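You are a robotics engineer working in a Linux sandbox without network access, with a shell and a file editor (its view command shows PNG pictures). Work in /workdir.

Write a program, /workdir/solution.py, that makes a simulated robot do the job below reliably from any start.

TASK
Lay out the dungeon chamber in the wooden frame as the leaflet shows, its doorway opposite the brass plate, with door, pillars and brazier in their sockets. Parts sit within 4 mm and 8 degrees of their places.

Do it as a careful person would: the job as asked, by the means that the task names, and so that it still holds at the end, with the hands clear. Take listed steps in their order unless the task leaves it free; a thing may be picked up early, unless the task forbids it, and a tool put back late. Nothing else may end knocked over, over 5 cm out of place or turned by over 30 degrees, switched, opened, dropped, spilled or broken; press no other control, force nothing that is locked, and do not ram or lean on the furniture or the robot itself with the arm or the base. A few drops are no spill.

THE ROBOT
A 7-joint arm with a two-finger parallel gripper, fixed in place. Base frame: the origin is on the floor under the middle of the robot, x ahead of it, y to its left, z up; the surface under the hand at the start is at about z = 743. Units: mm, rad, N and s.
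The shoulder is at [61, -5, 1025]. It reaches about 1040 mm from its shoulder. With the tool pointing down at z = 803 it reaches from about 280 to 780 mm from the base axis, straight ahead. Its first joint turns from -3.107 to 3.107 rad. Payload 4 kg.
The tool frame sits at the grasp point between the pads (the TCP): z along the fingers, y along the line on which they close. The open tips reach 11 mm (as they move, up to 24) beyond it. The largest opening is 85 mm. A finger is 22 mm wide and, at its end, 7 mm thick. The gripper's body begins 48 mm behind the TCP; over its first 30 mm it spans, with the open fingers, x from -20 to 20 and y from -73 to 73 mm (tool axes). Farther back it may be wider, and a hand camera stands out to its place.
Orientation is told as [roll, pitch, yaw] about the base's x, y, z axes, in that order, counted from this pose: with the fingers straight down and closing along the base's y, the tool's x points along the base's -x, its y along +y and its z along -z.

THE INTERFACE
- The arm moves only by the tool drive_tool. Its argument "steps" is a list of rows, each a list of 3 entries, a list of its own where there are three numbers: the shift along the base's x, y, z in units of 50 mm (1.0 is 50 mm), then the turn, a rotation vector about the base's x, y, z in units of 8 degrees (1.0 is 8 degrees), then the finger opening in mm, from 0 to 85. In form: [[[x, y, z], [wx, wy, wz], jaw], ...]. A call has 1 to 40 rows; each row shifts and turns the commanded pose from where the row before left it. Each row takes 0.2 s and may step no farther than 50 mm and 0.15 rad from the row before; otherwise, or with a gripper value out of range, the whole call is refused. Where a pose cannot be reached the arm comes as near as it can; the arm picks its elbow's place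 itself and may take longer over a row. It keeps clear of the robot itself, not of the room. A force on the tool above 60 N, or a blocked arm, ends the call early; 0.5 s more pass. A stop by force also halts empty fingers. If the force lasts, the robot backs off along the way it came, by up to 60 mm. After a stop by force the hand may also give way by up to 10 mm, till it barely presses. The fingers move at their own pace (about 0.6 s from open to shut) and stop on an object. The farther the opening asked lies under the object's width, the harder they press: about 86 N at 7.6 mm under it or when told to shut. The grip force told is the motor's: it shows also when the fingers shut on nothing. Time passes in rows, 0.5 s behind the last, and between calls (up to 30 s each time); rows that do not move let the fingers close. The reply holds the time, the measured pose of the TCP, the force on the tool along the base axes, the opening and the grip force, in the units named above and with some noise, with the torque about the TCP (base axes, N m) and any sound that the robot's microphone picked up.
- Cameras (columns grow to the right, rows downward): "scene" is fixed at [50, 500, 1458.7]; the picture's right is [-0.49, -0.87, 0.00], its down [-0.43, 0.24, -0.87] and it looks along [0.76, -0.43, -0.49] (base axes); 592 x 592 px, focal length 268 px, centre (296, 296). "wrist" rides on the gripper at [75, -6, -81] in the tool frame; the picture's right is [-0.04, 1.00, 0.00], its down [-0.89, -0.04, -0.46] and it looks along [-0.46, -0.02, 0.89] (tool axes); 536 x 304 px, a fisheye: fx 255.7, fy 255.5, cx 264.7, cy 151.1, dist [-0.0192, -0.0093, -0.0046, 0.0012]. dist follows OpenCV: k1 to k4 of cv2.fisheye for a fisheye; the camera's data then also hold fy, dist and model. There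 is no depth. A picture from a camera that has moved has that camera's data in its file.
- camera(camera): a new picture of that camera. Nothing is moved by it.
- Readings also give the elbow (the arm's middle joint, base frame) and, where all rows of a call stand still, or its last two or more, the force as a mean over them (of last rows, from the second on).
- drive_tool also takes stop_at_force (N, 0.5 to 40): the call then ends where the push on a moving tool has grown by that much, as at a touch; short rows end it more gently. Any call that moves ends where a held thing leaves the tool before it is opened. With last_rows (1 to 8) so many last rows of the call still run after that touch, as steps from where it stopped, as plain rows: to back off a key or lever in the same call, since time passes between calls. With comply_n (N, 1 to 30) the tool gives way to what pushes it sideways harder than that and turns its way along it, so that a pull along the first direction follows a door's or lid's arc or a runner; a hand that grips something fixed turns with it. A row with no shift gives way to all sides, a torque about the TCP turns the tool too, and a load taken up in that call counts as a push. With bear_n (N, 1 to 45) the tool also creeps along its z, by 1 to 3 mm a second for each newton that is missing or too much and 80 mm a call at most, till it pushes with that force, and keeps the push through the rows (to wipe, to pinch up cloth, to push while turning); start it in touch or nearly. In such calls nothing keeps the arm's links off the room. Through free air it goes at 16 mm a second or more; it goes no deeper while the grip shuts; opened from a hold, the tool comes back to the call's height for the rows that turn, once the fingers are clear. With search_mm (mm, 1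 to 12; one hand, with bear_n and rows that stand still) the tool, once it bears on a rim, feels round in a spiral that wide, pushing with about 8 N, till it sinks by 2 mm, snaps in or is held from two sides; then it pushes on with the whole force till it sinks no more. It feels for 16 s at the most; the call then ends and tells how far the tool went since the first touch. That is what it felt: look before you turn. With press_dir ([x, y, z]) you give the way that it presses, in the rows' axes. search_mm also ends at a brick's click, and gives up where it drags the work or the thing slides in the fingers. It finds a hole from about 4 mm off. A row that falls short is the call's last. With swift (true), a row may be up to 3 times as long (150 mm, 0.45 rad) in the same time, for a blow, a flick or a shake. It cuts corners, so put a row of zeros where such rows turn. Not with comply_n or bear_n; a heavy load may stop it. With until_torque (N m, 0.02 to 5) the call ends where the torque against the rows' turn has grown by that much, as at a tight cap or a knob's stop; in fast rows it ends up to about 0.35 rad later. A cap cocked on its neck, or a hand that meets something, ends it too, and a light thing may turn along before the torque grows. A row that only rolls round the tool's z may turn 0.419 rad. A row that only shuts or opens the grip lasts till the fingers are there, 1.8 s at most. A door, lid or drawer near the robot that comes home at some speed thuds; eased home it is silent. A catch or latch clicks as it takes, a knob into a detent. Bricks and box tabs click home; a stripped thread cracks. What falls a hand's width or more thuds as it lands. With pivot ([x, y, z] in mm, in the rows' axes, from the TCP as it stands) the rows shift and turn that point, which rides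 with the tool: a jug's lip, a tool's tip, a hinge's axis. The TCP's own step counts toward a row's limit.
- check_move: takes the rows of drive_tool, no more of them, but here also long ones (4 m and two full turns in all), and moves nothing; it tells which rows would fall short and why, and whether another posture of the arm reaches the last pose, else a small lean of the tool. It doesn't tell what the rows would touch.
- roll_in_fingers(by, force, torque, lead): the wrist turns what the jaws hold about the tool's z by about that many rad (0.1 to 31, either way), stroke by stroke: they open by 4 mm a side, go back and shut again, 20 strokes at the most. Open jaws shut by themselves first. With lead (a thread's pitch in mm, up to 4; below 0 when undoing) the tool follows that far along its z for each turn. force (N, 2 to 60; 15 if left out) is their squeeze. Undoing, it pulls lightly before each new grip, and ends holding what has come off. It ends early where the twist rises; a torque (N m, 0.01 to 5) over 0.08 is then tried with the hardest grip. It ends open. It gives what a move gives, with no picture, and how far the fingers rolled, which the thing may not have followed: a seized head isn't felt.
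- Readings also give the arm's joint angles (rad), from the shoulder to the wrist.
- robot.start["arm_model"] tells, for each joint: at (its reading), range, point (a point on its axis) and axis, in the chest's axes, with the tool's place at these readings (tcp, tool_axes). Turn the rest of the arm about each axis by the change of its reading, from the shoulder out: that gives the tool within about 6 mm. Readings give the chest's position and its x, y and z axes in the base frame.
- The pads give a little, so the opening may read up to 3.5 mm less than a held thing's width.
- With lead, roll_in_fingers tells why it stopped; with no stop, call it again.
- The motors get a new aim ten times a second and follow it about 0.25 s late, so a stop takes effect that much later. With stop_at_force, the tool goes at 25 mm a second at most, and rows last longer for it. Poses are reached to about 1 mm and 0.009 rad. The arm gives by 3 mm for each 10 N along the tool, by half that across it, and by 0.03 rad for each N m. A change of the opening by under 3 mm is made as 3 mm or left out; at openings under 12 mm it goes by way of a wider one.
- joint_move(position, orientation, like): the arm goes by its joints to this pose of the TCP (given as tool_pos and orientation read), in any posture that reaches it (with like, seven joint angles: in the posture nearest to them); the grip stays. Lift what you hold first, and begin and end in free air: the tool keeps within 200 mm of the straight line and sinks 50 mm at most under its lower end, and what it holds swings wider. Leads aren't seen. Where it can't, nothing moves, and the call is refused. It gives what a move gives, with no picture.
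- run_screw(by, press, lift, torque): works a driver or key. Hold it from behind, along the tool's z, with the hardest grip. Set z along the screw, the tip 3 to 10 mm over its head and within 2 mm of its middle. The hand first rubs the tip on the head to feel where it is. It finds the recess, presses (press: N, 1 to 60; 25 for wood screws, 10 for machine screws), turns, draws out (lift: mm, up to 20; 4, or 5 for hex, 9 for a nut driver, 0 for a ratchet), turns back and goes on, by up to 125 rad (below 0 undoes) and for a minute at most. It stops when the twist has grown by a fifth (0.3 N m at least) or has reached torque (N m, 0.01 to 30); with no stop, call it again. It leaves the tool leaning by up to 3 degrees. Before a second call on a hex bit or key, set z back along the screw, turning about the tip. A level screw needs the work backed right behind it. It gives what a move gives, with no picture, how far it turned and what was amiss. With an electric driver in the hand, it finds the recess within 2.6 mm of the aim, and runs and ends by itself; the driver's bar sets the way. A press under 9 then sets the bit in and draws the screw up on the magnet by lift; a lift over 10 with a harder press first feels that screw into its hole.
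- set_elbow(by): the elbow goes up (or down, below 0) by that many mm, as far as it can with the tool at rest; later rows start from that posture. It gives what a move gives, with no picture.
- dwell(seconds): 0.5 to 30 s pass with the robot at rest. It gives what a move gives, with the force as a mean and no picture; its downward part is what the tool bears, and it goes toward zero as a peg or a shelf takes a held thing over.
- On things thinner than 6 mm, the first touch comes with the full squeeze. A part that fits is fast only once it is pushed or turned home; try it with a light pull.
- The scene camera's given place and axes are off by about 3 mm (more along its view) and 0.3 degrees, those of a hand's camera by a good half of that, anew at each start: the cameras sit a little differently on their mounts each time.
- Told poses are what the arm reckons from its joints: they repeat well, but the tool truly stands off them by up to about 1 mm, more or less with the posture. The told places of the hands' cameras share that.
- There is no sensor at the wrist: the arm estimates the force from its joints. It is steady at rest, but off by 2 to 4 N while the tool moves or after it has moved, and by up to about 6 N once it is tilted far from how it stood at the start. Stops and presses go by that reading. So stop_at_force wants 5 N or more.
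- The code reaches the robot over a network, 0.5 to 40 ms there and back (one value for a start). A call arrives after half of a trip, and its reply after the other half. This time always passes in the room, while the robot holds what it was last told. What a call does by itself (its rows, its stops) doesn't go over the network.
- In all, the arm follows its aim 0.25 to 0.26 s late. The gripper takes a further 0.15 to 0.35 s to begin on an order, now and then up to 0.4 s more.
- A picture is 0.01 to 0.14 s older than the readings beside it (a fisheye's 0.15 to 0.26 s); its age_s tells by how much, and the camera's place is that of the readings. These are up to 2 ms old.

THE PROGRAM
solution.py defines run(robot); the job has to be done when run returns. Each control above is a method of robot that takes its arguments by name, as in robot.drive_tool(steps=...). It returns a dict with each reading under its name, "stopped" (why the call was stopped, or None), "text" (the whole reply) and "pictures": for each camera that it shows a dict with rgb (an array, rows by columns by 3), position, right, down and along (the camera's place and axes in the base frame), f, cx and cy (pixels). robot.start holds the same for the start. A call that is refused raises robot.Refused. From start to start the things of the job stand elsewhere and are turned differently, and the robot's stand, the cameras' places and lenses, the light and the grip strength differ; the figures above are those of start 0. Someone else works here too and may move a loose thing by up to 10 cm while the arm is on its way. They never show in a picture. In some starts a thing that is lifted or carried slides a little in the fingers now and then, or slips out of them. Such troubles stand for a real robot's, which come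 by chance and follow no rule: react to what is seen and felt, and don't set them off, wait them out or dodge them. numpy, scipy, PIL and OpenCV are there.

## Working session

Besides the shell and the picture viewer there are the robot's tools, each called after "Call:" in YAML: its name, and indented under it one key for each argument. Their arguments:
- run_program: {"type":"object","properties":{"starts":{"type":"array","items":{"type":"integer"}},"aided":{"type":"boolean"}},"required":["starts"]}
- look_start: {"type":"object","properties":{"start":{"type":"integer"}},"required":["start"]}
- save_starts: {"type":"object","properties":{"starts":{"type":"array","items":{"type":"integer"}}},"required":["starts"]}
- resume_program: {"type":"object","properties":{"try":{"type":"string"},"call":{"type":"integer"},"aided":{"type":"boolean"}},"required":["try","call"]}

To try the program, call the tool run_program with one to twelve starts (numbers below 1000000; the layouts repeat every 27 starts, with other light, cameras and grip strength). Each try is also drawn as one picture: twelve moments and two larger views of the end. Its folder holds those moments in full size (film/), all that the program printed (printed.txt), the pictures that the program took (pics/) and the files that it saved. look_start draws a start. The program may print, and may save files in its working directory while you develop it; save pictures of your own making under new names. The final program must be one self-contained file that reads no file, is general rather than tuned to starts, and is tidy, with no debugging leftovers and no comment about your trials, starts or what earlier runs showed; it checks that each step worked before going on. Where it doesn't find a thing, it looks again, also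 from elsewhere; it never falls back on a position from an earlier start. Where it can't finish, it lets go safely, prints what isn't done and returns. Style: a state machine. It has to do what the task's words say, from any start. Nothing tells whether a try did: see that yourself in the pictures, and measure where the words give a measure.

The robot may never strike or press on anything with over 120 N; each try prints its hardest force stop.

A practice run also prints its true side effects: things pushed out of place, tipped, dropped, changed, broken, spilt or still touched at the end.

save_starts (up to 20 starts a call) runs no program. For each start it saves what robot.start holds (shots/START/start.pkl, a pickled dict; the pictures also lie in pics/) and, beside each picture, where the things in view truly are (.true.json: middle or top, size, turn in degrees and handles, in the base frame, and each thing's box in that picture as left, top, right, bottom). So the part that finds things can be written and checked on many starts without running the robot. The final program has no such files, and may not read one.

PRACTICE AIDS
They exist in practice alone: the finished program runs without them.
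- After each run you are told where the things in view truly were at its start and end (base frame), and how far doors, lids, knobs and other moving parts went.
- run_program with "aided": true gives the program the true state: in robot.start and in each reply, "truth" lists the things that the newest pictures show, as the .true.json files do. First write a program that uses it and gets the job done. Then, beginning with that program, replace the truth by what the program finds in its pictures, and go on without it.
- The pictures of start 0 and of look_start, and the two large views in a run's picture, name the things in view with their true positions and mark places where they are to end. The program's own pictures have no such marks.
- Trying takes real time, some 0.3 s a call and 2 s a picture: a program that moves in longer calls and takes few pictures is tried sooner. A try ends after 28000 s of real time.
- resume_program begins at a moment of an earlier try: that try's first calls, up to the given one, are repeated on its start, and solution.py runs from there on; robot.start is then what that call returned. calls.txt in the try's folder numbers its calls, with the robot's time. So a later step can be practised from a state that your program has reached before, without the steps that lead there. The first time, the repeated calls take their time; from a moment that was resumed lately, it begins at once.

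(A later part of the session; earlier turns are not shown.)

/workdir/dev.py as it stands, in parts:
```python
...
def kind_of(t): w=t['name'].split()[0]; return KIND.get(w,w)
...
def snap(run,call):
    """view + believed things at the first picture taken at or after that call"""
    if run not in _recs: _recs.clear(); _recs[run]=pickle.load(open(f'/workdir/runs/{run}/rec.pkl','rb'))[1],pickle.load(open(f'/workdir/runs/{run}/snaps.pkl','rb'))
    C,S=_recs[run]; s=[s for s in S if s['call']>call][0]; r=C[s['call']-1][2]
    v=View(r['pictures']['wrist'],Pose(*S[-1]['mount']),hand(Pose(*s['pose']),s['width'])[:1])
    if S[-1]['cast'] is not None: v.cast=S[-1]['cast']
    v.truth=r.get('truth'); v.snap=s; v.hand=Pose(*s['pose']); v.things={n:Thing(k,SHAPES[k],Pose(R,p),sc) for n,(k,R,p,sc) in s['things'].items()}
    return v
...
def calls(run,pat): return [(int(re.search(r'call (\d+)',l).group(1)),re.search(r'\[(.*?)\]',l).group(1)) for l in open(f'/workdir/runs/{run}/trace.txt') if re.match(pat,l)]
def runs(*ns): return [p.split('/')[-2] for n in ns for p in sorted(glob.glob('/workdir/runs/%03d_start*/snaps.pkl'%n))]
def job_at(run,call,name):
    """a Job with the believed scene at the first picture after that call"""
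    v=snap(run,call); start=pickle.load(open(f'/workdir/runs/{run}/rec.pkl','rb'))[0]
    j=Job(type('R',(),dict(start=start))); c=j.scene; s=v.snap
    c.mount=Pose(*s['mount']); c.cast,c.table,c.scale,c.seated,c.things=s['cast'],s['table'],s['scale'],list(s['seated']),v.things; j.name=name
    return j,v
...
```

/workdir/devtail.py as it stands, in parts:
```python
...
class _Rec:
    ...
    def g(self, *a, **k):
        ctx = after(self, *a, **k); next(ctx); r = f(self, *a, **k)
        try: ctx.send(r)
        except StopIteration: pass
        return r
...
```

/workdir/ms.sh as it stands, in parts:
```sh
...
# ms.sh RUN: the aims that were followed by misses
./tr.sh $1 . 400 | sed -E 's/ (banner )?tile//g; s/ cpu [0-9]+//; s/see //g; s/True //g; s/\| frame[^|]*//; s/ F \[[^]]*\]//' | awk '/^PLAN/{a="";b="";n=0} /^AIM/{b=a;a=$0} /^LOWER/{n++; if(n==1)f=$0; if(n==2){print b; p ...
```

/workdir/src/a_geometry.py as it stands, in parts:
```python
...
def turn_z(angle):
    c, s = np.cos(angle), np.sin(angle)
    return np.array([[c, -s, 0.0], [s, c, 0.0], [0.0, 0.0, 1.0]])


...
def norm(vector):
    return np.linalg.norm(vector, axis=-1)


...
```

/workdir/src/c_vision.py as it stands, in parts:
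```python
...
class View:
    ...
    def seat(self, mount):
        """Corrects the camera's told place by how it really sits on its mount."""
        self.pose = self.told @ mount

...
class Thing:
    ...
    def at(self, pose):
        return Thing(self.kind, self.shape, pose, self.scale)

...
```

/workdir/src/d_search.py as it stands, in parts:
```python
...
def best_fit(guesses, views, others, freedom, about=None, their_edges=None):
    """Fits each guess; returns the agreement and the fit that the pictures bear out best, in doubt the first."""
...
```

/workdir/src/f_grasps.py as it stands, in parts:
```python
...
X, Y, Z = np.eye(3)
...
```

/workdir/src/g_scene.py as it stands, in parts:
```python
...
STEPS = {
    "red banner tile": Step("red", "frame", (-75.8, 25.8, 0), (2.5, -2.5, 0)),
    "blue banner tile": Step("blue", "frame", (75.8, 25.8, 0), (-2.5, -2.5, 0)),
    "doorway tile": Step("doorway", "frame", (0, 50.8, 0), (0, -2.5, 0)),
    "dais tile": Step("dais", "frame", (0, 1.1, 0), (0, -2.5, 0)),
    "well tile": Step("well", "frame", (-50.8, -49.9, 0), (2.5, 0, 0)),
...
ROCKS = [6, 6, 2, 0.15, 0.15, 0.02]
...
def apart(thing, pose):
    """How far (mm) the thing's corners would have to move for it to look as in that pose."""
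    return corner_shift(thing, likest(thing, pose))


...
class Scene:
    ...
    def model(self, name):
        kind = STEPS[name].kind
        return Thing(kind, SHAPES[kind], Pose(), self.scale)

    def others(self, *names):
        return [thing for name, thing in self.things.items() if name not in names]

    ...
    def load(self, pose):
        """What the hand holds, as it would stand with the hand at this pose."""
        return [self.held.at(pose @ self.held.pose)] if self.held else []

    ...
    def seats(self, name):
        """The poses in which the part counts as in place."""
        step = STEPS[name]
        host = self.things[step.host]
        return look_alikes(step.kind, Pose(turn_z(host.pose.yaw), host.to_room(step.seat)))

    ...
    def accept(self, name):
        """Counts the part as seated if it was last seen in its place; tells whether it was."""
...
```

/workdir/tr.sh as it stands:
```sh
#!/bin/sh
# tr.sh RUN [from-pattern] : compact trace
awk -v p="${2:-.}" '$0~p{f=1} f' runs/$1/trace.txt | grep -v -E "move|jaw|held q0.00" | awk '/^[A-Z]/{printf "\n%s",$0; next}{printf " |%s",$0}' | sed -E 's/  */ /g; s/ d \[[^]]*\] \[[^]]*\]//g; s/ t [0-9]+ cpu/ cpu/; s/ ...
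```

```bash
cd /workdir && cat > t33.py <<'EOF'
import glob,re,numpy as np,pickle
np.set_printoptions(precision=1,suppress=True,linewidth=200)
num=lambda s:np.array(list(map(float,re.findall(r'-?\d+\.?\d*',s))))
for d in sorted(sum([glob.glob(f'runs/{b}_start*') for b in ('036','052','057')],[])):
    L=open(d+'/trace.txt').read().split('\n'); S=pickle.load(open(d+'/snaps.pkl','rb'))
    cur=None
    for l in L:
        m=re.match(r'([A-Z_]+) \[(.*?)\] call (\d+)',l)
        if m:
            st,name,call=m.group(1),m.group(2),int(m.group(3))
            if st=='AIM': n=0; c=call; held=host=None
            if st=='PRESS': n+=1
            if st in('LET_GO','PUT_ASIDE') and 'pillar' in name and n and held and host:
                s=[s for s in S if s['call']>c][0]; R=s['pose'][0]
                h=num(held.split('err')[1]); o=num(host.split('err')[1])
                print(d[5:].ljust(14),name[0],n if st=='LET_GO' else 'X','pos',np.array(s['pose'][1][:2]).round(),'hd %4.0f lean %2.0f'%(np.degrees(np.arctan2(R[1,0],R[0,0])),np.degrees(np.arccos(-R[2,2]))),'held',(h[:3]@R)[:2],'host',(o[:3]@R)[:2],'rel',((h-o)[:3]@R)[:2],'yaw %.1f'%(h[3]-o[3]),'tilt',h[4:]); n=0
        elif 'held q' in l and 'err' in l: held=l
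        elif 'see' in l and 'banner' in l and 'err' in l: host=l
EOF
python3 t33.py | sort -k3,3 -k2,2 | cut -c1-150
```

```text
036_start216   l 1 pos [626. 105.] hd   91 lean  6 held [ 0.1 -0.9] host [ 0.2 -0.7] rel [-0.1 -0.2] yaw -0.8 tilt [1. 1.]
036_start217   l 1 pos [613. 227.] hd  100 lean  1 held [ 0.1 -0.2] host [ 0.5 -0.4] rel [-0.3  0.2] yaw 0.0 tilt [0. 1.]
036_start218   l 1 pos [672.  27.] hd   66 lean  0 held [-0.7  0.5] host [-0.2 -0. ] rel [-0.5  0.6] yaw 0.3 tilt [1. 0.]
036_start219   l 1 pos [654.  94.] hd   74 lean  0 held [0.6 0.2] host [-0.6  0.3] rel [ 1.2 -0.1] yaw 0.8 tilt [0. 0.]
036_start220   l 1 pos [645.  12.] hd  -85 lean  1 held [0.3 1. ] host [-0.3  0.9] rel [0.6 0.1] yaw -0.1 tilt [0. 0.]
036_start221   l 1 pos [637. 150.] hd  -75 lean  0 held [ 1.3 -1.2] host [ 0.4 -1.5] rel [0.8 0.3] yaw -0.2 tilt [1. 0.]
036_start222   l 1 pos [617. 169.] hd  -66 lean  1 held [ 0.7 -0.9] host [ 0.1 -0.6] rel [ 0.7 -0.2] yaw 0.0 tilt [1. 1.]
036_start223   l 1 pos [684. 200.] hd   96 lean  1 held [-0.8  0.4] host [-0.5  0. ] rel [-0.3  0.4] yaw 0.3 tilt [1. 1.]
036_start224   l 1 pos [690. 150.] hd  100 lean  1 held [ 0.7 -0.4] host [ 0.3 -0.9] rel [0.4 0.5] yaw -0.1 tilt [0. 1.]
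036_start225   l 1 pos [598.  65.] hd  -47 lean  7 held [0.2 0.3] host [ 0.  -0.4] rel [0.2 0.6] yaw -0.2 tilt [0. 0.]
036_start226   l 1 pos [630. 151.] hd   92 lean  1 held [0.6 0.1] host [-0.   0.1] rel [0.6 0. ] yaw 0.0 tilt [1. 1.]
036_start227   l 1 pos [679.  94.] hd   53 lean  0 held [ 1.2 -0.7] host [ 0.4 -0.6] rel [ 0.8 -0.1] yaw -0.5 tilt [0. 0.]
052_start228   l 1 pos [664. 265.] hd   79 lean  5 held [-1.1 -0.1] host [-1.8 -0.2] rel [0.7 0.1] yaw -0.6 tilt [2. 2.]
052_start229   l 1 pos [669.  21.] hd  -85 lean  1 held [0.7 0.2] host [ 0.1 -0.1] rel [0.6 0.3] yaw -0.1 tilt [1. 0.]
052_start230   l 1 pos [612.  59.] hd   81 lean 15 held [ 0.3 -1.3] host [ 0.  -1.2] rel [ 0.3 -0.1] yaw 0.1 tilt [1. 1.]
052_start231   l 1 pos [638. 144.] hd   95 lean  1 held [-0.4 -0.1] host [-0.3 -1. ] rel [-0.1  0.9] yaw -0.2 tilt [0. 1.]
052_start232   l 1 pos [607.   3.] hd   80 lean  7 held [ 0.9 -0.2] host [ 0.2 -0.9] rel [0.8 0.8] yaw 0.1 tilt [0. 0.]
052_start233   l 1 pos [609. 316.] hd  106 lean  1 held [ 0.4 -0.7] host [-0. -1.] rel [0.4 0.3] yaw 0.2 tilt [0. 1.]
052_start234   l 1 pos [696. 136.] hd   87 lean  1 held [ 0.  -0.1] host [-0.  -0.2] rel [0.  0.1] yaw 0.2 tilt [0. 1.]
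052_start235   l 1 pos [561. 168.] hd   93 lean  0 held [-0.3 -0.7] host [-0.5 -0.3] rel [ 0.2 -0.4] yaw 0.2 tilt [0. 1.]
052_start236   l 1 pos [716.  12.] hd   33 lean  1 held [0.5 0.5] host [ 0.3 -0.6] rel [0.2 1.2] yaw -0.0 tilt [0. 1.]
052_start237   l 1 pos [657.  23.] hd   73 lean  1 held [ 0.1 -0.1] host [0.8 0.4] rel [-0.7 -0.5] yaw 0.0 tilt [0. 0.]
052_start238   l 1 pos [696.  56.] hd   75 lean  1 held [-0.  -0.8] host [ 0.1 -0. ] rel [-0.1 -0.8] yaw 0.0 tilt [1. 1.]
052_start239   l 1 pos [586. 292.] hd   71 lean  1 held [ 0.7 -0.1] host [ 0.4 -0.4] rel [0.3 0.2] yaw 0.4 tilt [1. 1.]
036_start218   r 1 pos [623. -80.] hd   65 lean  1 held [-0.3  0.1] host [-0.1  0.2] rel [-0.1 -0.1] yaw 0.5 tilt [0. 0.]
036_start219   r 1 pos [620. -23.] hd   74 lean  1 held [-0.9 -0.8] host [-0.3 -0.2] rel [-0.7 -0.5] yaw -0.9 tilt [0. 1.]
036_start220   r 1 pos [ 656. -111.] hd  -85 lean  8 held [0.1 0.7] host [0.  0.5] rel [0.  0.2] yaw -0.2 tilt [1. 1.]
036_start223   r 1 pos [697.  69.] hd   96 lean 20 held [-1.1 -0.1] host [-0.6  0.5] rel [-0.5 -0.6] yaw 0.0 tilt [2. 3.]
036_start224   r 1 pos [713.  21.] hd  -80 lean  0 held [-0.5 -0.5] host [-0.3 -0.1] rel [-0.2 -0.4] yaw 0.0 tilt [0. 0.]
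036_start225   r 1 pos [680. -22.] hd  -46 lean  1 held [-0.5 -0.2] host [-0.4 -0.4] rel [-0.1  0.2] yaw -0.8 tilt [1. 1.]
036_start226   r 1 pos [633.  21.] hd  -88 lean  0 held [-1.  -0.1] host [-0.4 -0.2] rel [-0.6  0.1] yaw -0.3 tilt [0. 1.]
036_start227   r 1 pos [604.  -6.] hd   54 lean  7 held [ 1.4 -0.1] host [0.4 0.3] rel [ 1.  -0.4] yaw -0.4 tilt [0. 1.]
052_start228   r 1 pos [640. 145.] hd   79 lean 23 held [-0.5  0.1] host [-1.4  0.2] rel [ 0.9 -0.1] yaw -0.2 tilt [0. 1.]
052_start229   r 1 pos [ 679. -101.] hd  -85 lean  0 held [ 1.4 -0.1] host [0.3 0. ] rel [ 1.1 -0.1] yaw 0.0 tilt [0. 0.]
052_start230   r 1 pos [591. -66.] hd   81 lean  7 held [-0.1 -1.2] host [-0.1 -1.5] rel [-0.   0.3] yaw -0.1 tilt [0. 1.]
052_start231   r 1 pos [650.  13.] hd  -85 lean  1 held [-1.2 -0.2] host [-1.3 -0.1] rel [ 0.1 -0.1] yaw 0.3 tilt [0. 1.]
052_start232   r 1 pos [ 587. -117.] hd -100 lean  0 held [-0.2 -0.7] host [-0.1 -0.1] rel [-0.1 -0.6] yaw 0.6 tilt [1. 0.]
052_start233   r 1 pos [646. 191.] hd  106 lean 22 held [ 0.1 -0.5] host [ 0.1 -0.7] rel [-0.   0.3] yaw 0.2 tilt [0. 1.]
052_start234   r 1 pos [689.  18.] hd   86 lean  7 held [-1.1 -0.4] host [-0.7 -0.1] rel [-0.3 -0.4] yaw 0.6 tilt [0. 1.]
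052_start235   r 1 pos [569.  36.] hd   93 lean  1 held [-0.7 -0.4] host [-0.2 -0.3] rel [-0.5 -0.1] yaw 0.4 tilt [0. 1.]
052_start236   r 1 pos [612. -55.] hd   33 lean  1 held [0.9 0.3] host [0.5 0.2] rel [0.4 0.1] yaw -0.8 tilt [1. 0.]
052_start237   r 1 pos [ 619. -105.] hd   73 lean 22 held [0.7 0.4] host [ 0.2 -0.1] rel [0.5 0.4] yaw 0.1 tilt [0. 0.]
052_start238   r 1 pos [660. -73.] hd   75 lean  1 held [-0.1  0.2] host [0.  0.1] rel [-0.2  0.1] yaw 0.4 tilt [0. 1.]
052_start239   r 1 pos [546. 180.] hd   71 lean  0 held [-0.2 -0.7] host [0.2 0. ] rel [-0.5 -0.7] yaw -0.8 tilt [0. 0.]
057_start2011  l 1 pos [670.  21.] hd  -85 lean  0 held [ 0.8 -1.1] host [ 0.7 -1.2] rel [0.1 0.1] yaw -0.6 tilt [2. 2.]
057_start2012  l 1 pos [612.  61.] hd   82 lean  7 held [-0.9 -1.1] host [-1.3 -0.5] rel [ 0.4 -0.6] yaw -0.1 tilt [1. 1.]
057_start2013  l 1 pos [638. 143.] hd   95 lean  1 held [-0.1 -0.7] host [-0.8 -0.5] rel [ 0.6 -0.2] yaw -0.2 tilt [0. 0.]
057_start2014  l 1 pos [526.  15.] hd   78 lean  0 held [ 0.5 -0.2] host [ 0.7 -0.2] rel [-0.2 -0.1] yaw 0.7 tilt [0. 1.]
057_start2015  l 1 pos [612. 316.] hd  106 lean  0 held [1.6 0. ] host [1.1 0. ] rel [0.4 0. ] yaw -0.2 tilt [0. 0.]
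057_start2016  l 1 pos [697. 135.] hd   86 lean  5 held [-0.9 -0.4] host [-0.1  0.3] rel [-0.8 -0.8] yaw 0.0 tilt [2. 2.]
057_start2017  l 1 pos [561. 168.] hd   93 lean  1 held [ 0.9 -1. ] host [ 0.2 -0.8] rel [ 0.6 -0.2] yaw -0.7 tilt [1. 1.]
057_start2018  l 1 pos [714.  13.] hd   33 lean 14 held [-0.6 -0.2] host [ 0.1 -1.1] rel [-0.7  0.9] yaw 0.0 tilt [1. 1.]
057_start2019  l 1 pos [736.  26.] hd   73 lean  0 held [-0.1  0.3] host [-0.3  0.3] rel [0.2 0. ] yaw 0.2 tilt [0. 0.]
057_start2020  l 1 pos [695.  55.] hd   74 lean  1 held [1.2 0.5] host [ 0.3 -0.2] rel [0.9 0.7] yaw -0.1 tilt [1. 1.]
057_start2021  l 1 pos [586. 293.] hd   71 lean  1 held [-0.4 -0.5] host [0.6 0.1] rel [-1.  -0.6] yaw 0.1 tilt [1. 0.]
057_start2022  l 1 pos [635. -27.] hd   63 lean  0 held [ 0.  -0.1] host [ 0.3 -0.1] rel [-0.2  0. ] yaw 0.1 tilt [1. 1.]
057_start2011  r 1 pos [ 679. -103.] hd  -85 lean  1 held [ 0.1 -1.1] host [ 0.4 -1.2] rel [-0.3  0.1] yaw 0.0 tilt [1. 1.]
057_start2012  r 1 pos [593. -65.] hd   82 lean  0 held [-0.7 -0.2] host [ 0.2 -1.3] rel [-0.9  1.1] yaw -0.4 tilt [0. 1.]
057_start2013  r 1 pos [650.  12.] hd  -85 lean  1 held [ 0.9 -0.1] host [ 1.1 -0.5] rel [-0.1  0.4] yaw 0.2 tilt [0. 1.]
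057_start2014  r 1 pos [ 503. -103.] hd -101 lean  7 held [-1.  -0.5] host [-0.2 -0.4] rel [-0.9 -0.2] yaw -1.0 tilt [0. 1.]
057_start2018  r 1 pos [611. -54.] hd   33 lean  1 held [-0.5 -1.1] host [-0.1 -1.1] rel [-0.4  0.1] yaw 0.0 tilt [0. 1.]
057_start2020  r 1 pos [661. -74.] hd   74 lean  0 held [0.6 0. ] host [-0.3  0.8] rel [ 0.9 -0.8] yaw 1.2 tilt [0. 0.]
057_start2021  r 1 pos [547. 180.] hd   71 lean  1 held [-0.4 -0.2] host [-0.4 -0.3] rel [0.  0.1] yaw 0.8 tilt [0. 1.]
036_start216   r 2 pos [627. -10.] hd  -89 lean  2 held [-0.1 -0. ] host [ 0.4 -0.6] rel [-0.5  0.6] yaw 0.1 tilt [5. 5.]
036_start217   r 2 pos [635.  97.] hd  100 lean  0 held [ 0.1 -0.2] host [-0.4 -0.6] rel [0.5 0.4] yaw 0.3 tilt [0. 0.]
036_start221   r 2 pos [670.  23.] hd  -75 lean  5 held [ 0.7 -1.2] host [ 0.6 -0.8] rel [ 0.1 -0.4] yaw -0.2 tilt [3. 3.]
057_start2016  r 2 pos [689.  17.] hd   87 lean  7 held [-0.  -0.5] host [-1.3 -0.3] rel [ 1.2 -0.1] yaw 0.2 tilt [0. 0.]
057_start2017  r 2 pos [568.  37.] hd   93 lean  1 held [ 0.1 -1. ] host [ 0.2 -0.6] rel [-0.2 -0.4] yaw 0.4 tilt [0. 0.]
036_start222   r 3 pos [669.  48.] hd  -66 lean  1 held [ 1.3 -0.4] host [ 1.2 -1.1] rel [0.1 0.7] yaw 0.2 tilt [0. 1.]
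057_start2015  r 3 pos [647. 192.] hd  106 lean 22 held [0.1 0.4] host [-0.1  0.7] rel [ 0.3 -0.3] yaw -1.2 tilt [0. 0.]
057_start2022  r 3 pos [ 578. -141.] hd   64 lean  0 held [ 0.1 -0.3] host [-0.5  0.1] rel [ 0.6 -0.4] yaw -0.8 tilt [0. 0.]
057_start2019  r 5 pos [ 699. -101.] hd   73 lean 22 held [1.8 0.3] host [0.1 0.3] rel [ 1.7 -0. ] yaw -0.3 tilt [0. 0.]
052_start236   r X pos [610. -56.] hd   33 lean 11 held [2.5 0.2] host [0.6 0.8] rel [ 2.  -0.6] yaw 0.4 tilt [0. 4.]
057_start2012  r X pos [594. -66.] hd   82 lean 11 held [ 1.4 -0.8] host [-0.3 -0.6] rel [ 1.7 -0.2] yaw 0.0 tilt [0. 3.]
```

```bash
cd /workdir && cat > t34.py <<'EOF'
from dev import *
np.set_printoptions(precision=2,suppress=True,linewidth=200)
A={'red':[],'blue':[],'doorway':[],'dais':[]}; G={'red':'pillar','blue':'pillar','doorway':'door','dais':'brazier'}; Z={'red':[],'blue':[]}
for r in runs(32,36,52,57):
    st,C=pickle.load(open(f'runs/{r}/rec.pkl','rb')); T=[c for c in C if c[0]=='camera'][-1][2]['truth']
    F=[t for t in T if kind_of(t)=='frame'][0]; s=F['size'][0]/232.8
    for k in A:
        h=[t for t in T if kind_of(t)==k][0]; g=min([t for t in T if kind_of(t)==G[k]],key=lambda t:norm(np.array(t['centre'])-h['centre']))
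        A[k].append(((np.array(g['centre'])-h['centre'])@turn_z(np.radians(h['yaw'])))/s)
        if k in Z: Z[k].append(np.array(g['size'])/s)
print(g)
for k,a in A.items(): print(k,np.mean(a,0),np.std(a,0))
for k,a in Z.items(): print(k,np.mean(a,0))
num=lambda s:np.array(list(map(float,re.findall(r'-?\d+\.?\d*',s))))
O={}
for r in runs(32,36,52,57):
    L=open(f'runs/{r}/trace.txt').read().split('\n')
    for l in L:
        m=re.match(r'([A-Z_]+) \[(.*?)\] call (\d+)',l)
        if m: st,name=m.group(1),m.group(2)
        elif 'offset' in l and st=='LOWER': lo=num(l)[:3]
        elif 'offset' in l and st=='PRESS':
            o=num(l)[:3]; O.setdefault((name,'miss' if o[2]>8 else 'first' if l.endswith('misses') else 'later'),[]).append(np.r_[lo,o])
for k in sorted(O):
    if 'tile' not in k[0]: print(k,len(O[k]),np.mean(O[k],0),np.std(O[k],0))
for n in ('left pillar','right pillar'): print(n,np.sort(np.array(O[n,'first'])[:,2]))
EOF
python3 t34.py; sed -n 1,126p src/b_shapes.py
```

```text
{'name': 'brazier', 'centre': [597.0, -78.0, 792.0], 'size': [23.0, 23.0, 45.0], 'yaw': -117.0, 'tilt': 0, 'foot_top_z': [769.0, 815.0]}
red [ 12.37 -12.13   9.47] [0.45 0.44 0.29]
blue [-12.38 -12.27   9.47] [0.54 0.42 0.29]
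doorway [ 0.06 14.22 10.5 ] [0.42 0.45 0.33]
dais [ 0.1  -0.13 30.53] [0.41 0.5  0.44]
red [18.03 18.03 55.74]
blue [18.03 18.03 55.74]
('brazier', 'first') 42 [-0.01  0.09  0.8  -0.05  0.17 -0.51] [0.35 0.34 1.58 0.45 0.55 0.51]
('brazier', 'later') 6 [ 0.12 -0.43  0.62  0.12 -0.22 -0.8 ] [0.54 0.32 1.98 0.56 0.22 0.71]
('brazier', 'miss') 17 [-0.01  0.29  4.03  0.04  0.03 16.31] [0.75 0.91 0.95 0.77 0.69 1.95]
('door', 'first') 44 [-0.03  0.17  0.4  -0.1   0.35  0.02] [0.36 0.33 1.15 0.44 0.38 0.69]
('door', 'later') 4 [-0.75 -0.08  2.32 -0.97  0.1   2.17] [0.61 0.35 2.55 0.51 0.42 2.51]
('door', 'miss') 20 [-0.02  0.05  6.86  0.51 -0.23 18.14] [0.78 0.73 2.14 0.81 0.8  2.55]
('left pillar', 'first') 46 [-0.07  0.12  0.73 -0.12  0.32  0.02] [0.34 0.32 1.45 0.34 0.26 0.52]
('left pillar', 'later') 2 [ 0.2  -0.5   0.15 -0.1  -0.1   0.1 ] [0.3  0.6  0.15 0.2  0.4  0.1 ]
('left pillar', 'miss') 2 [ 0.1   0.25  3.75 -0.4   0.3  15.1 ] [0.3  0.15 0.05 0.7  0.1  0.9 ]
('right pillar', 'first') 39 [-0.08  0.09  0.55 -0.1   0.32 -0.16] [0.35 0.31 1.55 0.42 0.34 0.58]
('right pillar', 'later') 9 [-0.21 -0.43  0.68 -0.26 -0.18  0.26] [0.74 0.52 1.25 0.8  0.57 0.76]
('right pillar', 'miss') 36 [-0.01  0.16  4.98  0.23  0.09 17.07] [0.81 0.93 0.79 0.89 0.87 1.14]
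left pillar [-1.4 -0.8 -0.6 -0.5 -0.5 -0.4 -0.3 -0.3 -0.2 -0.2 -0.2 -0.1 -0.1 -0.1  0.  -0.  -0.   0.  -0.   0.1  0.1  0.2  0.2  0.2  0.2  0.2  0.3  0.4  0.5  0.5  0.5  0.5  0.5  0.6  0.7  0.7  1.6  2.7  2.8
  3.   3.1  3.4  3.7  4.1  4.1  4.3]
right pillar [-1.6 -1.3 -1.2 -0.9 -0.8 -0.7 -0.7 -0.6 -0.5 -0.5 -0.4 -0.3 -0.3 -0.3 -0.1 -0.1 -0.1  0.   0.   0.   0.2  0.2  0.2  0.2  0.3  0.5  0.5  0.5  0.6  0.7  0.7  2.7  3.2  3.2  3.3  3.4  3.6  3.6  4.2]


# ---------------------------------------------------------------- the kit
# Sizes are those of a kit with 25 mm flagstones; the kit at hand is measured against them.
# Each part has the axes that it has in the finished chamber: the brass plate lies toward -y.

LONG, SHORT = 49.7, 24.7
BEVEL = 1.3
SLAB, PAVING, WALL_TOP = 8.0, 9.0, 45.0
FRAME_BOARD, RIM = 12.0, 7.2
SOCKET_FLOOR, DAIS_SOCKET_FLOOR = 4.0, 21.0


def paving(x0, x1, y0, y1):
    return box(x0, x1, y0, y1, BEVEL, PAVING, "paving")


def wall(x0, x1, y0, y1):
    return box(x0, x1, y0, y1, PAVING, WALL_TOP, "wall")


def paving_joints(half_x, half_y, wanted):
    lines = [((x, y + 2), (x, y + 23)) for x in range(25 - half_x, half_x, 25) for y in range(-half_y, half_y, 25)]
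    lines += [((x + 2, y), (x + 23, y)) for y in range(25 - half_y, half_y, 25) for x in range(-half_x, half_x, 25)]
    return [(a + (PAVING,), b + (PAVING,)) for a, b in lines if wanted(*np.mean([a, b], 0))]


def banner_tile(m, colour):
    cell = (*sorted((-0.7 * m, SHORT * m)), -25.7, 0.7)
    socket = (12.5 * m - 9.4, 12.5 * m + 9.4, -21.9, -3.1)
    solids = socketed(cell, socket, BEVEL, SOCKET_FLOOR, SLAB, "paving")
    solids += [paving(-SHORT, SHORT, -LONG, -25.7), paving(-SHORT, SHORT, 0.7, LONG),
               paving(-SHORT * m, -0.7 * m, -25.7, 0.7),
               wall(-23.75 * m, -14.25 * m, -48.75, 48.75), wall(-14.25 * m, 23.75 * m, 39.25, 48.75),
               box(-6.1 * m, 16.1 * m, 38.1, 48.4, 18, WALL_TOP + 0.3, colour)]
    return Shape(solids, joints=paving_joints(25, 50, lambda x, y: np.hypot(x - 12.5 * m, y + 12.5) > 13))


def doorway_tile():
    solids = socketed((-25.7, 25.7, -0.7, SHORT), (-22.4, 22.4, 6.1, 21.9), BEVEL, SOCKET_FLOOR, SLAB, "paving")
    solids.append(paving(-25.7, 25.7, -SHORT, -0.7))
    for m in (1, -1):
        solids += [paving(25.7 * m, LONG * m, -SHORT, SHORT), wall(24.4 * m, 48.75 * m, 14.25, 23.75)]
    return Shape(solids, joints=paving_joints(50, 25, lambda x, y: y < 0 or abs(x) > 25))


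def dais_tile():
    solids = [paving(-LONG, LONG, -SHORT, SHORT), block(30, 20, PAVING, 11.8, "sand")]
    solids += socketed((-21.9, 21.9, -14.9, 14.9), (-9.5, 9.5, -9.5, 9.5), 11.8, DAIS_SOCKET_FLOOR, 25.9, "sand")
    return Shape(solids, joints=paving_joints(50, 25, lambda x, y: abs(x) > 25))


def well_tile():
    solids = [paving(-LONG, LONG, -SHORT, SHORT), wall(-48.75, -39.25, -23.75, 23.75),
              lathe([(17, PAVING), (17, 25.9)], "sand", 6), lathe([(12, PAVING), (12, 26.2)], "water", 6)]
    return Shape(solids, joints=paving_joints(50, 25, lambda x, y: True))


def stair_tile():
    solids = [paving(-LONG, LONG, -SHORT, SHORT), wall(39.25, 48.75, -23.75, 23.75)]
    solids += [box(-16 + 11.05 * i, -4.95 + 11.05 * i, -16, 16, PAVING, 15.8 + 7 * i, "sand") for i in range(5)]
    return Shape(solids, joints=paving_joints(50, 25, lambda x, y: x < 0))


def arched_door():
    def arch(radius, half_thickness, material):
        outline = [(radius, 4.9), (-radius, 4.9)]
        outline += [(radius * np.cos(a), 36.2 + radius * np.sin(a)) for a in np.linspace(0, np.pi, 9)]
        return Solid([(x, m * half_thickness, z) for x, z in outline for m in (1, -1)], material)
    return Shape([block(22, 7.4, BEVEL, 4.9, "sand"), arch(22, 4.55, "sand"), arch(15.7, 4.85, "wood")])


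def pillar():
    return Shape([block(9, 9, 1, 11, "sand"), lathe([(7.25, 11), (7.25, 47.8)], "sand"),
                  block(8.9, 8.9, 47.8, 56, "sand")])


def brazier():
    return Shape([block(9, 9, BEVEL, 11.3, "iron"), lathe([(6.5, 11.3), (11.45, 22.9), (11.45, 31.1)], "brass"),
                  lathe([(9.75, 31.1), (4.5, 38.5), (0.4, 45)], "flame")])


def terrain_frame():
    """Its origin lies in the middle of the mat."""
    foot = 2 - FRAME_BOARD
    section = [(0.8, foot), (0.8, RIM - 1.8), (2.6, RIM), (16, RIM), (16.4, foot)]
    solids = [block(100.8, 75.8, foot, 0, "mat"), box(-38, 38, -89.6, -78.9, RIM - 1, RIM + 0.3, "brass")]
    for m in (1, -1):
        solids += [Solid([(m * (100 + d), e * (75 + d), z) for d, z in section for e in (1, -1)], "wood"),
                   Solid([(e * (100 + d), m * (75 + d), z) for d, z in section for e in (1, -1)], "wood")]
    return Shape(solids, piece=10)


def leaflet():
    def sheet(x0, x1, y0, y1, front, material):
        return Solid(stand(box(x0, x1, y0, y1, -2, front).points), material)
    stand = Pose(turn([0.96, 0, 0]), [0, 0, 132])
    print_areas = [(-202, 103, 122, 140), (-192, -122, 36, 74), (18, 82, -134, -92), (110, 203, -156, -88)]
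    return Shape([sheet(-210, 210, -160, 160, 1, "paper")] + [sheet(*a, 1.3, "ink") for a in print_areas], piece=20)


def tip_reach(opening):
    """How far the finger tips stand beyond the TCP."""
    return np.sqrt(57 ** 2 - (opening / 2 - 5) ** 2) - 32.5


@functools.lru_cache(maxsize=None)
def fingers(opening):
    face, tip = opening / 2, tip_reach(opening)
    links = [(face, tip - 39), (face + 8, tip - 35), (face + 29, tip - 41), (face + 34, tip - 48), (66, -75), (5, -85)]
    solids = []
    for m in (1, -1):
        solids += [box(-11, 11, m * face, m * (face + 7), tip - 38, tip, "iron"),
                   box(-8, 8, m * (face + 7), m * (face + 14), tip - 40, tip - 7, "iron"),
                   Solid([(x, m * y, z) for y, z in links for x in (-18, 18)], "iron")]
    return Shape(solids)


HAND_BACK = Shape([box(-20, 20, -35, 35, -80, -48, "iron"), lathe([(42, -78), (48, -160), (48, -330)], "iron"),
                   box(45, 115, -45, 45, -135, -66, "iron")], piece=10)
LEAFLET_STAND = Shape([Solid([(x, y, z) for x in (-230, 230) for y, z in ((-93, 0), (93, 264), (93, 0))], "paper")],
                      piece=20)
SHAPES = {"leaflet": leaflet(), "frame": terrain_frame(), "red": banner_tile(1, "red"), "blue": banner_tile(-1, "blue"),
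          "doorway": doorway_tile(), "dais": dais_tile(), "well": well_tile(), "stair": stair_tile(),
          "door": arched_door(), "pillar": pillar(), "brazier": brazier()}
SYMMETRY = {"red": 1, "blue": 1, "doorway": 1, "dais": 2, "well": 1, "stair": 1, "door": 2, "pillar": 4, "brazier": 4}
```

```bash
cd /workdir && for r in 2020 2015 2012; do echo == $r; ./tr.sh 057_start$r . 400 | grep -B2 -A1 -E "^(SEARCH|LOST)" | sed -E 's/ F \[[^]]*\]//; s/hold \[[^]]*\]//; s/ q \[[^]]*\]//' | cut -c1-200; done
```

```text
== 2020
LET_GO [door] call 184 cpu 74
CHECK [door] call 186 cpu 74 | see frame True q0.65 err [ 0.7 -0.1 0.2] yaw -0.7 tilt 0/0 | see door True q0.83 err [1.1 1.5 0.5] yaw -0.5 tilt 7/0
SEARCH [door] call 187 cpu 74 | see door False q0.40 
SEARCH_TABLE [door] call 194 cpu 102 | see door True q0.37 err [ 0.3 -0.2 0.3] yaw -0.7 tilt 0/0
SEARCH [door] call 209 cpu 148 | see door True q0.33 err [0.6 0.7 0.5] yaw -1.1 tilt 0/0
PLAN [door] call 215 cpu 174 | cost 0.0 width 10.2  stopover None tilt 0
== 2015
LET_GO [red banner tile] call 47 cpu 58
CHECK [red banner tile] call 49 cpu 58 | see frame True q0.72 err [ 0.2 -0.1 0.1] yaw -0.2 tilt 0/0 | see red banner tile True q0.65 err [ 0.1 -0. -0.6] yaw 0.5 tilt 1/0
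SEARCH [red banner tile] call 50 cpu 58 | see red banner tile True q0.60 err [ 0.3 1.3 -0.8] yaw 0.4 tilt 0/0 | see brazier True q0.71 err [-0. 1.4 -1.1] yaw 0.5 tilt 0/0
PLAN [red banner tile] call 57 cpu 114 | cost 0.0 width 10.0  stopover None tilt 0
--
LET_GO [red banner tile] call 73 cpu 115
CHECK [red banner tile] call 75 cpu 115 | see frame True q0.70 err [0.7 1.1 0.5] yaw -0.1 tilt 0/0 | see red banner tile True q0.73 err [-0.1 0.9 0.4] yaw 0.0 tilt 0/0
SEARCH [red banner tile] call 76 cpu 115 | see red banner tile True q0.55 err [ 0.3 1. -0.7] yaw -0.1 tilt 0/0 | see brazier True q0.71 err [ 0.3 1.4 -0.9] yaw 1.0 tilt 0/0
PLAN [red banner tile] call 83 cpu 171 | cost 0.0 width 10.0  stopover None tilt 0
--
LET_GO [red banner tile] call 99 cpu 172
CHECK [red banner tile] call 101 cpu 172 | see frame True q0.75 err [-0.4 0.7 -0.2] yaw -0.1 tilt 0/0 | see red banner tile True q0.72 err [ 0.3 0.6 -0.1] yaw -0.1 tilt 0/0
SEARCH [red banner tile] call 102 cpu 172 | see red banner tile True q0.52 err [ 0.1 0.8 -0.9] yaw -0.2 tilt 0/0 | see brazier True q0.59 err [ 0.2 1.5 -0.9] yaw -1.8 tilt 0/0
PLAN [red banner tile] call 109 cpu 228 | cost 0.0 width 10.0  stopover None tilt 0
--
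TAKE [doorway tile] call 167 cpu 235 | see doorway tile True q0.73 err [ 0.6 0.2 -0.5] yaw -0.5 tilt 0/0
CARRY [doorway tile] call 170 cpu 235 | !! stop 171 stopped in row 11: the held thing left the tool; the commanded pose is now the measured one 
LOST [doorway tile] call 171 cpu 235
SEARCH [doorway tile] call 171 cpu 235 | see doorway tile True q0.58 err [ 0.6 0.7 -0.1] yaw -0.2 tilt 1/0 | see left pillar True q0.55 err [ 1. 0.2 -0.2] yaw -0.9 tilt 0/0
PLAN [doorway tile] call 177 cpu 242 | cost 0.0 width 10.0  stopover None tilt 1
== 2012
LET_GO [doorway tile] call 87 cpu 64
CHECK [doorway tile] call 89 cpu 64 | see frame True q0.64 err [-0.9 -0.3 -1. ] yaw -0.2 tilt 0/0 | see doorway tile True q0.69 err [-1.1 0.1 -1.3] yaw -0.6 tilt 1/0
SEARCH [doorway tile] call 90 cpu 64 | see doorway tile True q0.45 err [-0.7 0. -0.7] yaw -0.6 tilt 0/0
PLAN [doorway tile] call 97 cpu 108 | cost 0.0 width 10.0  stopover None tilt 0
```

```bash
cd /workdir && awk '/^PLAN/{f=1} f' runs/057_start2015/trace.txt | head -150 | grep -A3 -E "^(PRESS|CLOSE_UP|CHECK)|held q" | grep -v -E "^--|^AIM|^LOWER|^LET_GO|^SEARCH" | cut -c1-150; head -20 runs/057_start2015/trace.txt | grep scale; cat > t35.py <<'EOF'
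from dev import *
np.set_printoptions(precision=1,suppress=True,linewidth=200)
for r in sys.argv[1:]:
  for c,n in calls(r,'CHECK'):
    v=snap(r,c); T=v.truth; F=[t for t in T if kind_of(t)=='frame']
    if not F or 'tile' not in n: continue
    F=F[0]; s=F['size'][0]/232.8
    t=[t for t in T if kind_of(t)==STEPS[n].kind][0]
    print(r,c,n,((np.array(t['centre'])-F['centre'])@turn_z(np.radians(F['yaw'])))[:2]-s*np.array(STEPS[n].seat[:2]),t['yaw']-F['yaw'],F['centre'],round(s,3),round(v.snap['scale'],3))
EOF
python3 t35.py 057_start2015 057_start2012
```

```text
     held q0.86/0.87 d [ 0.3  0.4 -0.2] [0.  0.1 0.1] err [-0.1 -0.2  0. ] yaw -0.0 tilt 0/0
     see frame True q0.85 d [-0.6 -0.1 -0.5] [ 0.   0.  -0.2] err [-0.1  0.7 -0. ] yaw 0.1 tilt 0/0
     move 6.0 True  off [-0.2  0.4 -0.9] F [ 1.7  0.6 -0.6]
     held q0.82/0.83 d [ 0.3 -0.4  0.1] [0.5 0.1 0.4] err [ 0.   0.3 -0.7] yaw 0.2 tilt 1/0
     see frame True q0.74 d [ 0.2  0.1 -0.4] [-0. -0. -0.] err [-0.   0.6  0.4] yaw 0.1 tilt 0/0
     move 6.0 True  off [0.7 0.2 0.5] F [ 1.6  0.7 -1.1]
PRESS [red banner tile] call 43 t 114 cpu 58
     offset [ 1.5 -0.2  0.4] F [1.  0.7 5. ] misses
CLOSE_UP [red banner tile] call 45 t 116 cpu 58
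     move 6.0 False stopped off [-0.4 -2.  -1.5] F [0.9 0.5 1.1]
     move 10.0 False stopped off [ 0.  -0.4 12. ] F [ 1.4  0.7 -0.2]
     offset [ 1.9 -0.8  0.3] F [ 1.4  0.7 -0.2] misses
CHECK [red banner tile] call 49 t 122 cpu 58
     see frame True q0.72 d [-0.1  0.7  0.3] [-0.  -0.1  0.3] err [ 0.2 -0.1  0.1] yaw -0.2 tilt 0/0
     see red banner tile True q0.65 d [-1.3  1.9 -0.1] [ 0.6 -0.2 -0.2] err [ 0.1 -0.  -0.6] yaw 0.5 tilt 1/0
     held q0.73/0.73 d [-0.   0.3  0.1] [-0.3 -0.1  0.2] err [-0.1  0.8 -0.2] yaw -0.1 tilt 0/0
     see frame True q0.77 d [ 0.3 -1.1 -0.1] [-0.1  0.1 -0.2] err [0.2 1.  0.2] yaw -0.0 tilt 0/0
     move 6.0 True  off [ 0.2  0.7 -0.3] F [2.1 0.4 0.7]
     held q0.72/0.73 d [ 0.2 -0.  -0.2] [-0.2  0.2 -0. ] err [-0.1  0.4  0.6] yaw -0.1 tilt 1/0
     see frame True q0.78 d [ 0.1  0.1 -0.1] [ 0.  -0.   0.1] err [0.3 1.  0.4] yaw -0.1 tilt 0/0
     move 6.0 True  off [-0.9 -0.3  0.2] F [ 1.   0.5 -0.5]
PRESS [red banner tile] call 69 t 187 cpu 115
     offset [ 2.5 -1.4  0.3] F [1.2 0.1 7.9] misses
CLOSE_UP [red banner tile] call 71 t 190 cpu 115
     move 6.0 False stopped off [-1.3 -2.8 -1.7] F [ 1.4 -0.3  1.7]
     move 10.0 False stopped off [ 0.5  0.5 12. ] F [2.1 0.9 0.2]
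     offset [ 2.2 -1.2  0.3] F [2.1 0.9 0.2] misses
CHECK [red banner tile] call 75 t 195 cpu 115
     see frame True q0.70 d [ 0.4  0.  -0.2] [-0. -0. -0.] err [0.7 1.1 0.5] yaw -0.1 tilt 0/0
     see red banner tile True q0.73 d [-1.   0.1 -0.6] [ 0.1  0.2 -0.2] err [-0.1  0.9  0.4] yaw 0.0 tilt 0/0
     held q0.76/0.76 d [0.3 0.1 0.3] [-0.1  0.   0.3] err [-0.2  0.7  0.2] yaw -0.2 tilt 0/0
     see frame True q0.77 d [-0.1 -0.5 -0.1] [-0.1  0.1 -0.1] err [0.4 1.5 0.6] yaw -0.0 tilt 0/0
     move 6.0 True  off [ 0.1  0.5 -0. ] F [ 2.  -0.1 -0.8]
     held q0.71/0.71 d [-0.3  0.1  0.1] [-0.1 -0.  -0. ] err [-0.5  0.5 -0.2] yaw -0.2 tilt 0/0
     see frame True q0.76 d [-0.3  0.5  0.2] [ 0.1 -0.   0.1] err [0.3 1.  0.4] yaw -0.1 tilt 0/0
     move 6.0 True  off [ 0.5 -0.1  0.1] F [ 0.8  0.7 -0.1]
PRESS [red banner tile] call 95 t 258 cpu 172
     offset [ 2.6 -1.2  0. ] F [ 2.  -0.1  2.6] misses
CLOSE_UP [red banner tile] call 97 t 261 cpu 172
     move 6.0 False stopped off [-0.8 -3.1 -1.8] F [ 0.9 -0.1  1.2]
     move 10.0 False stopped off [-0.1  0.9 11.7] F [2.3 0.  0.5]
     offset [ 1.9 -1.2 -0.1] F [2.3 0.  0.5] misses
CHECK [red banner tile] call 101 t 266 cpu 172
     see frame True q0.75 d [0.2 0.3 0.6] [-0.  0.  0.] err [-0.4  0.7 -0.2] yaw -0.1 tilt 0/0
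     see red banner tile True q0.72 d [-0.7  0.7 -0.1] [ 0.3  0.3 -0. ] err [ 0.3  0.6 -0.1] yaw -0.1 tilt 0/0
     held q0.75/0.76 d [-0.1  0.4  0.3] [-0.3  0.1  0.3] err [-0.2  1.1 -0.1] yaw 0.3 tilt 1/1
     see frame True q0.79 d [-0.3 -0.9 -0.4] [ 0.   0.  -0.1] err [-0.9  1.5  0.2] yaw -0.0 tilt 0/0
     move 6.0 True  off [-0.2 -0.6 -0. ] F [ 1.1  0.8 -1. ]
     held q0.72/0.73 d [ 0.  -0.3  0.5] [0.1 0.2 0.1] err [ 0.1  1.  -1. ] yaw 0.1 tilt 0/0
     see frame True q0.77 d [ 0.1  0.4 -0.2] [ 0.  -0.   0.1] err [-0.7  1.1  0.4] yaw -0.1 tilt 0/0
     move 6.0 True  off [ 0.4 -0.1 -0.2] F [ 1.4  0.8 -0.9]
PRESS [red banner tile] call 121 t 330 cpu 229
     offset [ 2.  -1.8 -0.3] F [-0.2 -0.9  3.8] misses
CLOSE_UP [red banner tile] call 123 t 332 cpu 229
     move 6.0 True  off [ 0.6 -0.4 -1.6] F [ 0.1 -1.1  2.7]
     move 10.0 False stopped off [-0.3 -0.1 11.8] F [ 1.  -0.3  0.2]
     offset [ 0.6 -0.   0.3] F [ 1.  -0.3  0.2] misses
CHECK [red banner tile] call 127 t 339 cpu 229
     see frame True q0.78 d [-0.2 -0.2 -0.1] [-0.1  0.  -0. ] err [-1.   1.2  0.5] yaw -0.1 tilt 0/0
     see red banner tile True q0.71 d [-0.2 -0.8 -0.5] [0.4 0.1 0. ] err [-0.8  0.8  0.3] yaw -0.2 tilt 0/0
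NEXT_STEP [red banner tile] call 128 t 339 cpu 229
     held q0.76/0.76 d [0.3 0.3 0.1] [-0.3  0.4 -0.1] err [ 0.2  0.6 -0.6] yaw -0.2 tilt 0/0
     see frame True q0.73 d [0.5 0.2 0.7] [ 0.2 -0.1 -0.1] err [-0.4  1.2 -0.2] yaw -0.0 tilt 0/0
     move 6.0 True  off [-0.5  0.1  0. ] F [1.2 0.1 0.1]
     held q0.76/0.76 d [-0.1  0.2 -0.3] [ 0.2  0.  -0. ] err [ 0.6 -0.3 -0.4] yaw -0.2 tilt 0/1
     see frame True q0.73 d [-0.   0.9 -0.3] [0.  0.  0.1] err [-0.2  0.3  0.1] yaw -0.1 tilt 0/0
     move 6.0 True  off [ 0.  -0.7  0.2] F [1.9 0.3 0.2]
     scale 1.022 1.000 mount [ 0.9 -1.4  1.1] [-2.1 -1.7  0.8] leaflet [968.8 264.1 876.8] -78
057_start2015 49 red banner tile [ 3.3 -2. ] 0.0 [615.0, 250.0, 759.0] 1.022 1.022
057_start2015 75 red banner tile [ 2.4 -1.7] 0.0 [615.0, 250.0, 759.0] 1.022 1.022
057_start2015 101 red banner tile [ 2.1 -2.7] 0.0 [616.0, 250.0, 759.0] 1.022 1.022
057_start2015 127 red banner tile [-0.2  0.1] 0.0 [616.0, 250.0, 759.0] 1.022 1.022
057_start2015 147 blue banner tile [-1.  -2.5] 0.0 [616.0, 250.0, 759.0] 1.022 1.022
057_start2015 163 doorway tile [ 356.8 -150.1] 5.0 [616.0, 250.0, 759.0] 1.022 1.022
057_start2015 201 doorway tile [-0.2 -1.9] 0.0 [616.0, 250.0, 759.0] 1.022 1.022
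057_start2015 221 dais tile [-1.9 -0.6] 180.0 [616.0, 250.0, 759.0] 1.022 1.022
057_start2015 241 well tile [-0.3 -0.6] 0.0 [616.0, 250.0, 759.0] 1.022 1.022
057_start2015 259 stair tile [-1.1  0.3] 0.0 [616.0, 250.0, 759.0] 1.022 1.022
057_start2012 49 red banner tile [ 0.5 -1. ] 0.0 [590.0, 1.0, 746.0] 1.027 1.022
057_start2012 69 blue banner tile [-0.7 -0.5] 0.0 [590.0, 1.0, 746.0] 1.027 1.022
057_start2012 89 doorway tile [ 1.1 -2.5] 0.0 [590.0, 1.0, 746.0] 1.027 1.022
057_start2012 117 dais tile [-0.1 -0.1] 180.0 [590.0, 1.0, 746.0] 1.027 1.022
057_start2012 138 well tile [-0.3  0.4] 0.0 [590.0, 1.0, 746.0] 1.027 1.022
057_start2012 157 stair tile [-1.6 -0.4] 0.0 [590.0, 1.0, 746.0] 1.027 1.022
```

```bash
cd /workdir && for b in 032 036 052 057; do echo == $b; grep -h -A1 "^CLOSE_UP" runs/${b}_*/trace.txt | grep -c "move 6.0 True"; grep -A1 "^CLOSE_UP" runs/${b}_*/trace.txt | grep "move 6.0 False" | sed -E 's/runs.//; s/.trace.txt- *move 6.0 False stopped//'; done; python3 - <<'EOF'
import pickle
st,C=pickle.load(open('runs/057_start2015/rec.pkl','rb'))
for i in (43,44,45,46,69,70,71): print(i,C[i][0],{k:v for k,v in C[i][1].items() if k!='steps'},len(C[i][1].get('steps',[])),C[i][2]['tool_pos'],C[i][2]['force'],C[i][2]['stopped'])
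EOF
echo; for b in 032 036 052 057; do for d in runs/${b}_*; do ./tr.sh $(basename $d) . 400 | grep -B1 -E "^SEARCH " | grep -A1 "^CHECK" | sed -E "s/^/$(basename $d) /; s/ cpu [0-9]+//; s/\| see frame[^|]*//" | cut -c1-150; done; done
```

```text
== 032
61
== 036
60
== 052
60
== 057
60
057_start2015 off [-0.4 -2.  -1.5] F [0.9 0.5 1.1]
057_start2015 off [-1.3 -2.8 -1.7] F [ 1.4 -0.3  1.7]
057_start2015 off [-0.8 -3.1 -1.8] F [ 0.9 -0.1  1.2]
43 drive_tool {'bear_n': 10.0, 'press_dir': [0, 0, -1]} 5 [615.5, 349.8, 799.1] [1.4, 0.4, 6.3] None
44 drive_tool {} 2 [615.8, 349.8, 799.2] [1.0, 0.7, 5.0] None
45 drive_tool {'stop_at_force': 6.0} 4 [615.3, 349.7, 799.1] [0.9, 0.5, 1.1] stopped in row 1: the force on the tool changed by as much as was asked; the commanded pose now lies on the row's line, as far along as the tool got
46 drive_tool {'stop_at_force': 10.0} 8 [615.3, 349.3, 799.1] [1.4, 0.7, -0.2] stopped in row 6: the force on the tool changed by as much as was asked; the commanded pose now lies on the row's line, as far along as the tool got
69 drive_tool {'bear_n': 10.0, 'press_dir': [0, 0, -1]} 5 [618.6, 350.3, 800.4] [1.1, 1.0, 8.4] None
70 drive_tool {} 2 [617.5, 350.2, 800.4] [1.2, 0.1, 7.9] None
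71 drive_tool {'stop_at_force': 6.0} 5 [617.1, 350.1, 800.4] [1.4, -0.3, 1.7] stopped in row 1: the force on the tool changed by as much as was asked; the commanded pose now lies on the row's line, as far along as the tool got

032_start169 CHECK [dais tile] call 124 | see dais tile True q0.44 err [ 4.3 -0.5 -0.7] yaw -0.2 tilt 5/0
032_start169 SEARCH [dais tile] call 125 | see dais tile False q0.41 
036_start218 CHECK [dais tile] call 120 | see dais tile True q0.81 err [-0.2 -0.5 -0.6] yaw 0.1 tilt 0/0
036_start218 SEARCH [dais tile] call 121 | see dais tile True q0.51 err [ 0.1 -0.9 -1. ] yaw 0.7 tilt 1/0
052_start230 CHECK [red banner tile] call 49 | see red banner tile True q0.63 err [-1.1 0.3 -0.4] yaw -0.3 tilt 0/0
052_start230 SEARCH [red banner tile] call 50 | see red banner tile True q0.53 err [-1. 0.3 -0.1] yaw -0.2 tilt 0/0 | see well tile True q0.87 err [-1
057_start2012 CHECK [doorway tile] call 89 | see doorway tile True q0.69 err [-1.1 0.1 -1.3] yaw -0.6 tilt 1/0
057_start2012 SEARCH [doorway tile] call 90 | see doorway tile True q0.45 err [-0.7 0. -0.7] yaw -0.6 tilt 0/0
057_start2015 CHECK [red banner tile] call 49 | see red banner tile True q0.65 err [ 0.1 -0. -0.6] yaw 0.5 tilt 1/0
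057_start2015 SEARCH [red banner tile] call 50 | see red banner tile True q0.60 err [ 0.3 1.3 -0.8] yaw 0.4 tilt 0/0 | see brazier True q0.71 err [-0.
057_start2015 --
057_start2015 CHECK [red banner tile] call 75 | see red banner tile True q0.73 err [-0.1 0.9 0.4] yaw 0.0 tilt 0/0
057_start2015 SEARCH [red banner tile] call 76 | see red banner tile True q0.55 err [ 0.3 1. -0.7] yaw -0.1 tilt 0/0 | see brazier True q0.71 err [ 0.
057_start2015 --
057_start2015 CHECK [red banner tile] call 101 | see red banner tile True q0.72 err [ 0.3 0.6 -0.1] yaw -0.1 tilt 0/0
057_start2015 SEARCH [red banner tile] call 102 | see red banner tile True q0.52 err [ 0.1 0.8 -0.9] yaw -0.2 tilt 0/0 | see brazier True q0.59 err [ 
057_start2020 CHECK [door] call 186 | see door True q0.83 err [1.1 1.5 0.5] yaw -0.5 tilt 7/0
057_start2020 SEARCH [door] call 187 | see door False q0.40 
```

```bash
cd /workdir && cat > t36.py <<'EOF'
from dev import *
np.set_printoptions(precision=2,suppress=True,linewidth=200)
def three(r,c):
    V=[]
    for _ in range(3): v=snap(r,c); V.append(v); c=v.snap['call']
    return V
for r,c,n in [('057_start2020',187,'door'),('056_start49',249,'door'),('032_start169',125,'dais tile'),('036_start218',121,'dais tile'),('052_start230',50,'red banner tile'),('057_start2012',90,'doorway tile'),('057_start2015',50,'red banner tile')]:
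    try: j,v=job_at(r,c,n)
    except KeyError:
        j,_=job_at('047_start49',60,n); v=snap(r,c); j.scene.things=v.things; j.scene.seated=list(v.snap['seated'])
    V=three(r,c); s=j.scene
    q,t=best_fit([s.things[n]],V,s.others(n),ROCKS); s.things[n]=t; print(r,n,'%.2f'%q,'tilt %.1f'%np.degrees(t.pose.tilt),'apart %.1f'%apart(t,s.seats(n)[0]),s.accept(n))
H={}
for r in runs(52,57):
    for c,n in calls(r,'INSPECT'):
        j,v=job_at(r,c,n); s=j.scene; V=three(r,c)
        for m in STEPS:
            if m not in s.seated and (STEPS[m].host=='frame' or STEPS[m].host in s.seated):
                H.setdefault(m,[]).append(best_fit([s.model(m).at(s.seats(m)[0])],V,s.others(m),ROCKS)[0])
for m in H: print('absent',m,np.array(H[m]))
EOF
python3 t36.py
```

```text
057_start2020 door 0.73 tilt 0.1 apart 0.8 True
056_start49 door 0.51 tilt 3.6 apart 4.3 True
032_start169 dais tile 0.29 tilt 7.5 apart 7.5 False
036_start218 dais tile 0.75 tilt 0.5 apart 2.7 True
052_start230 red banner tile 0.61 tilt 0.5 apart 2.7 True
057_start2012 doorway tile 0.57 tilt 0.3 apart 3.0 True
057_start2015 red banner tile 0.69 tilt 0.4 apart 3.3 False
absent door [0.2  0.11 0.14 0.18 0.18]
absent left pillar [0.12 0.09 0.1  0.22 0.14 0.12 0.13 0.13 0.13]
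absent right pillar [0.11 0.11 0.12 0.12 0.09 0.2  0.17 0.12 0.14 0.11 0.14]
absent brazier [0.05 0.06 0.14 0.06 0.12 0.12 0.14 0.14]
absent blue banner tile [0.26 0.1  0.21]
absent doorway tile [0.18 0.03 0.19 0.23 0.18]
absent dais tile [0.1  0.16 0.11 0.12 0.12 0.17]
absent well tile [0.18 0.22 0.17 0.14 0.18 0.19 0.22]
absent stair tile [0.21 0.21 0.15 0.16 0.22 0.22 0.19 0.22]
absent red banner tile [0.09 0.22]
```

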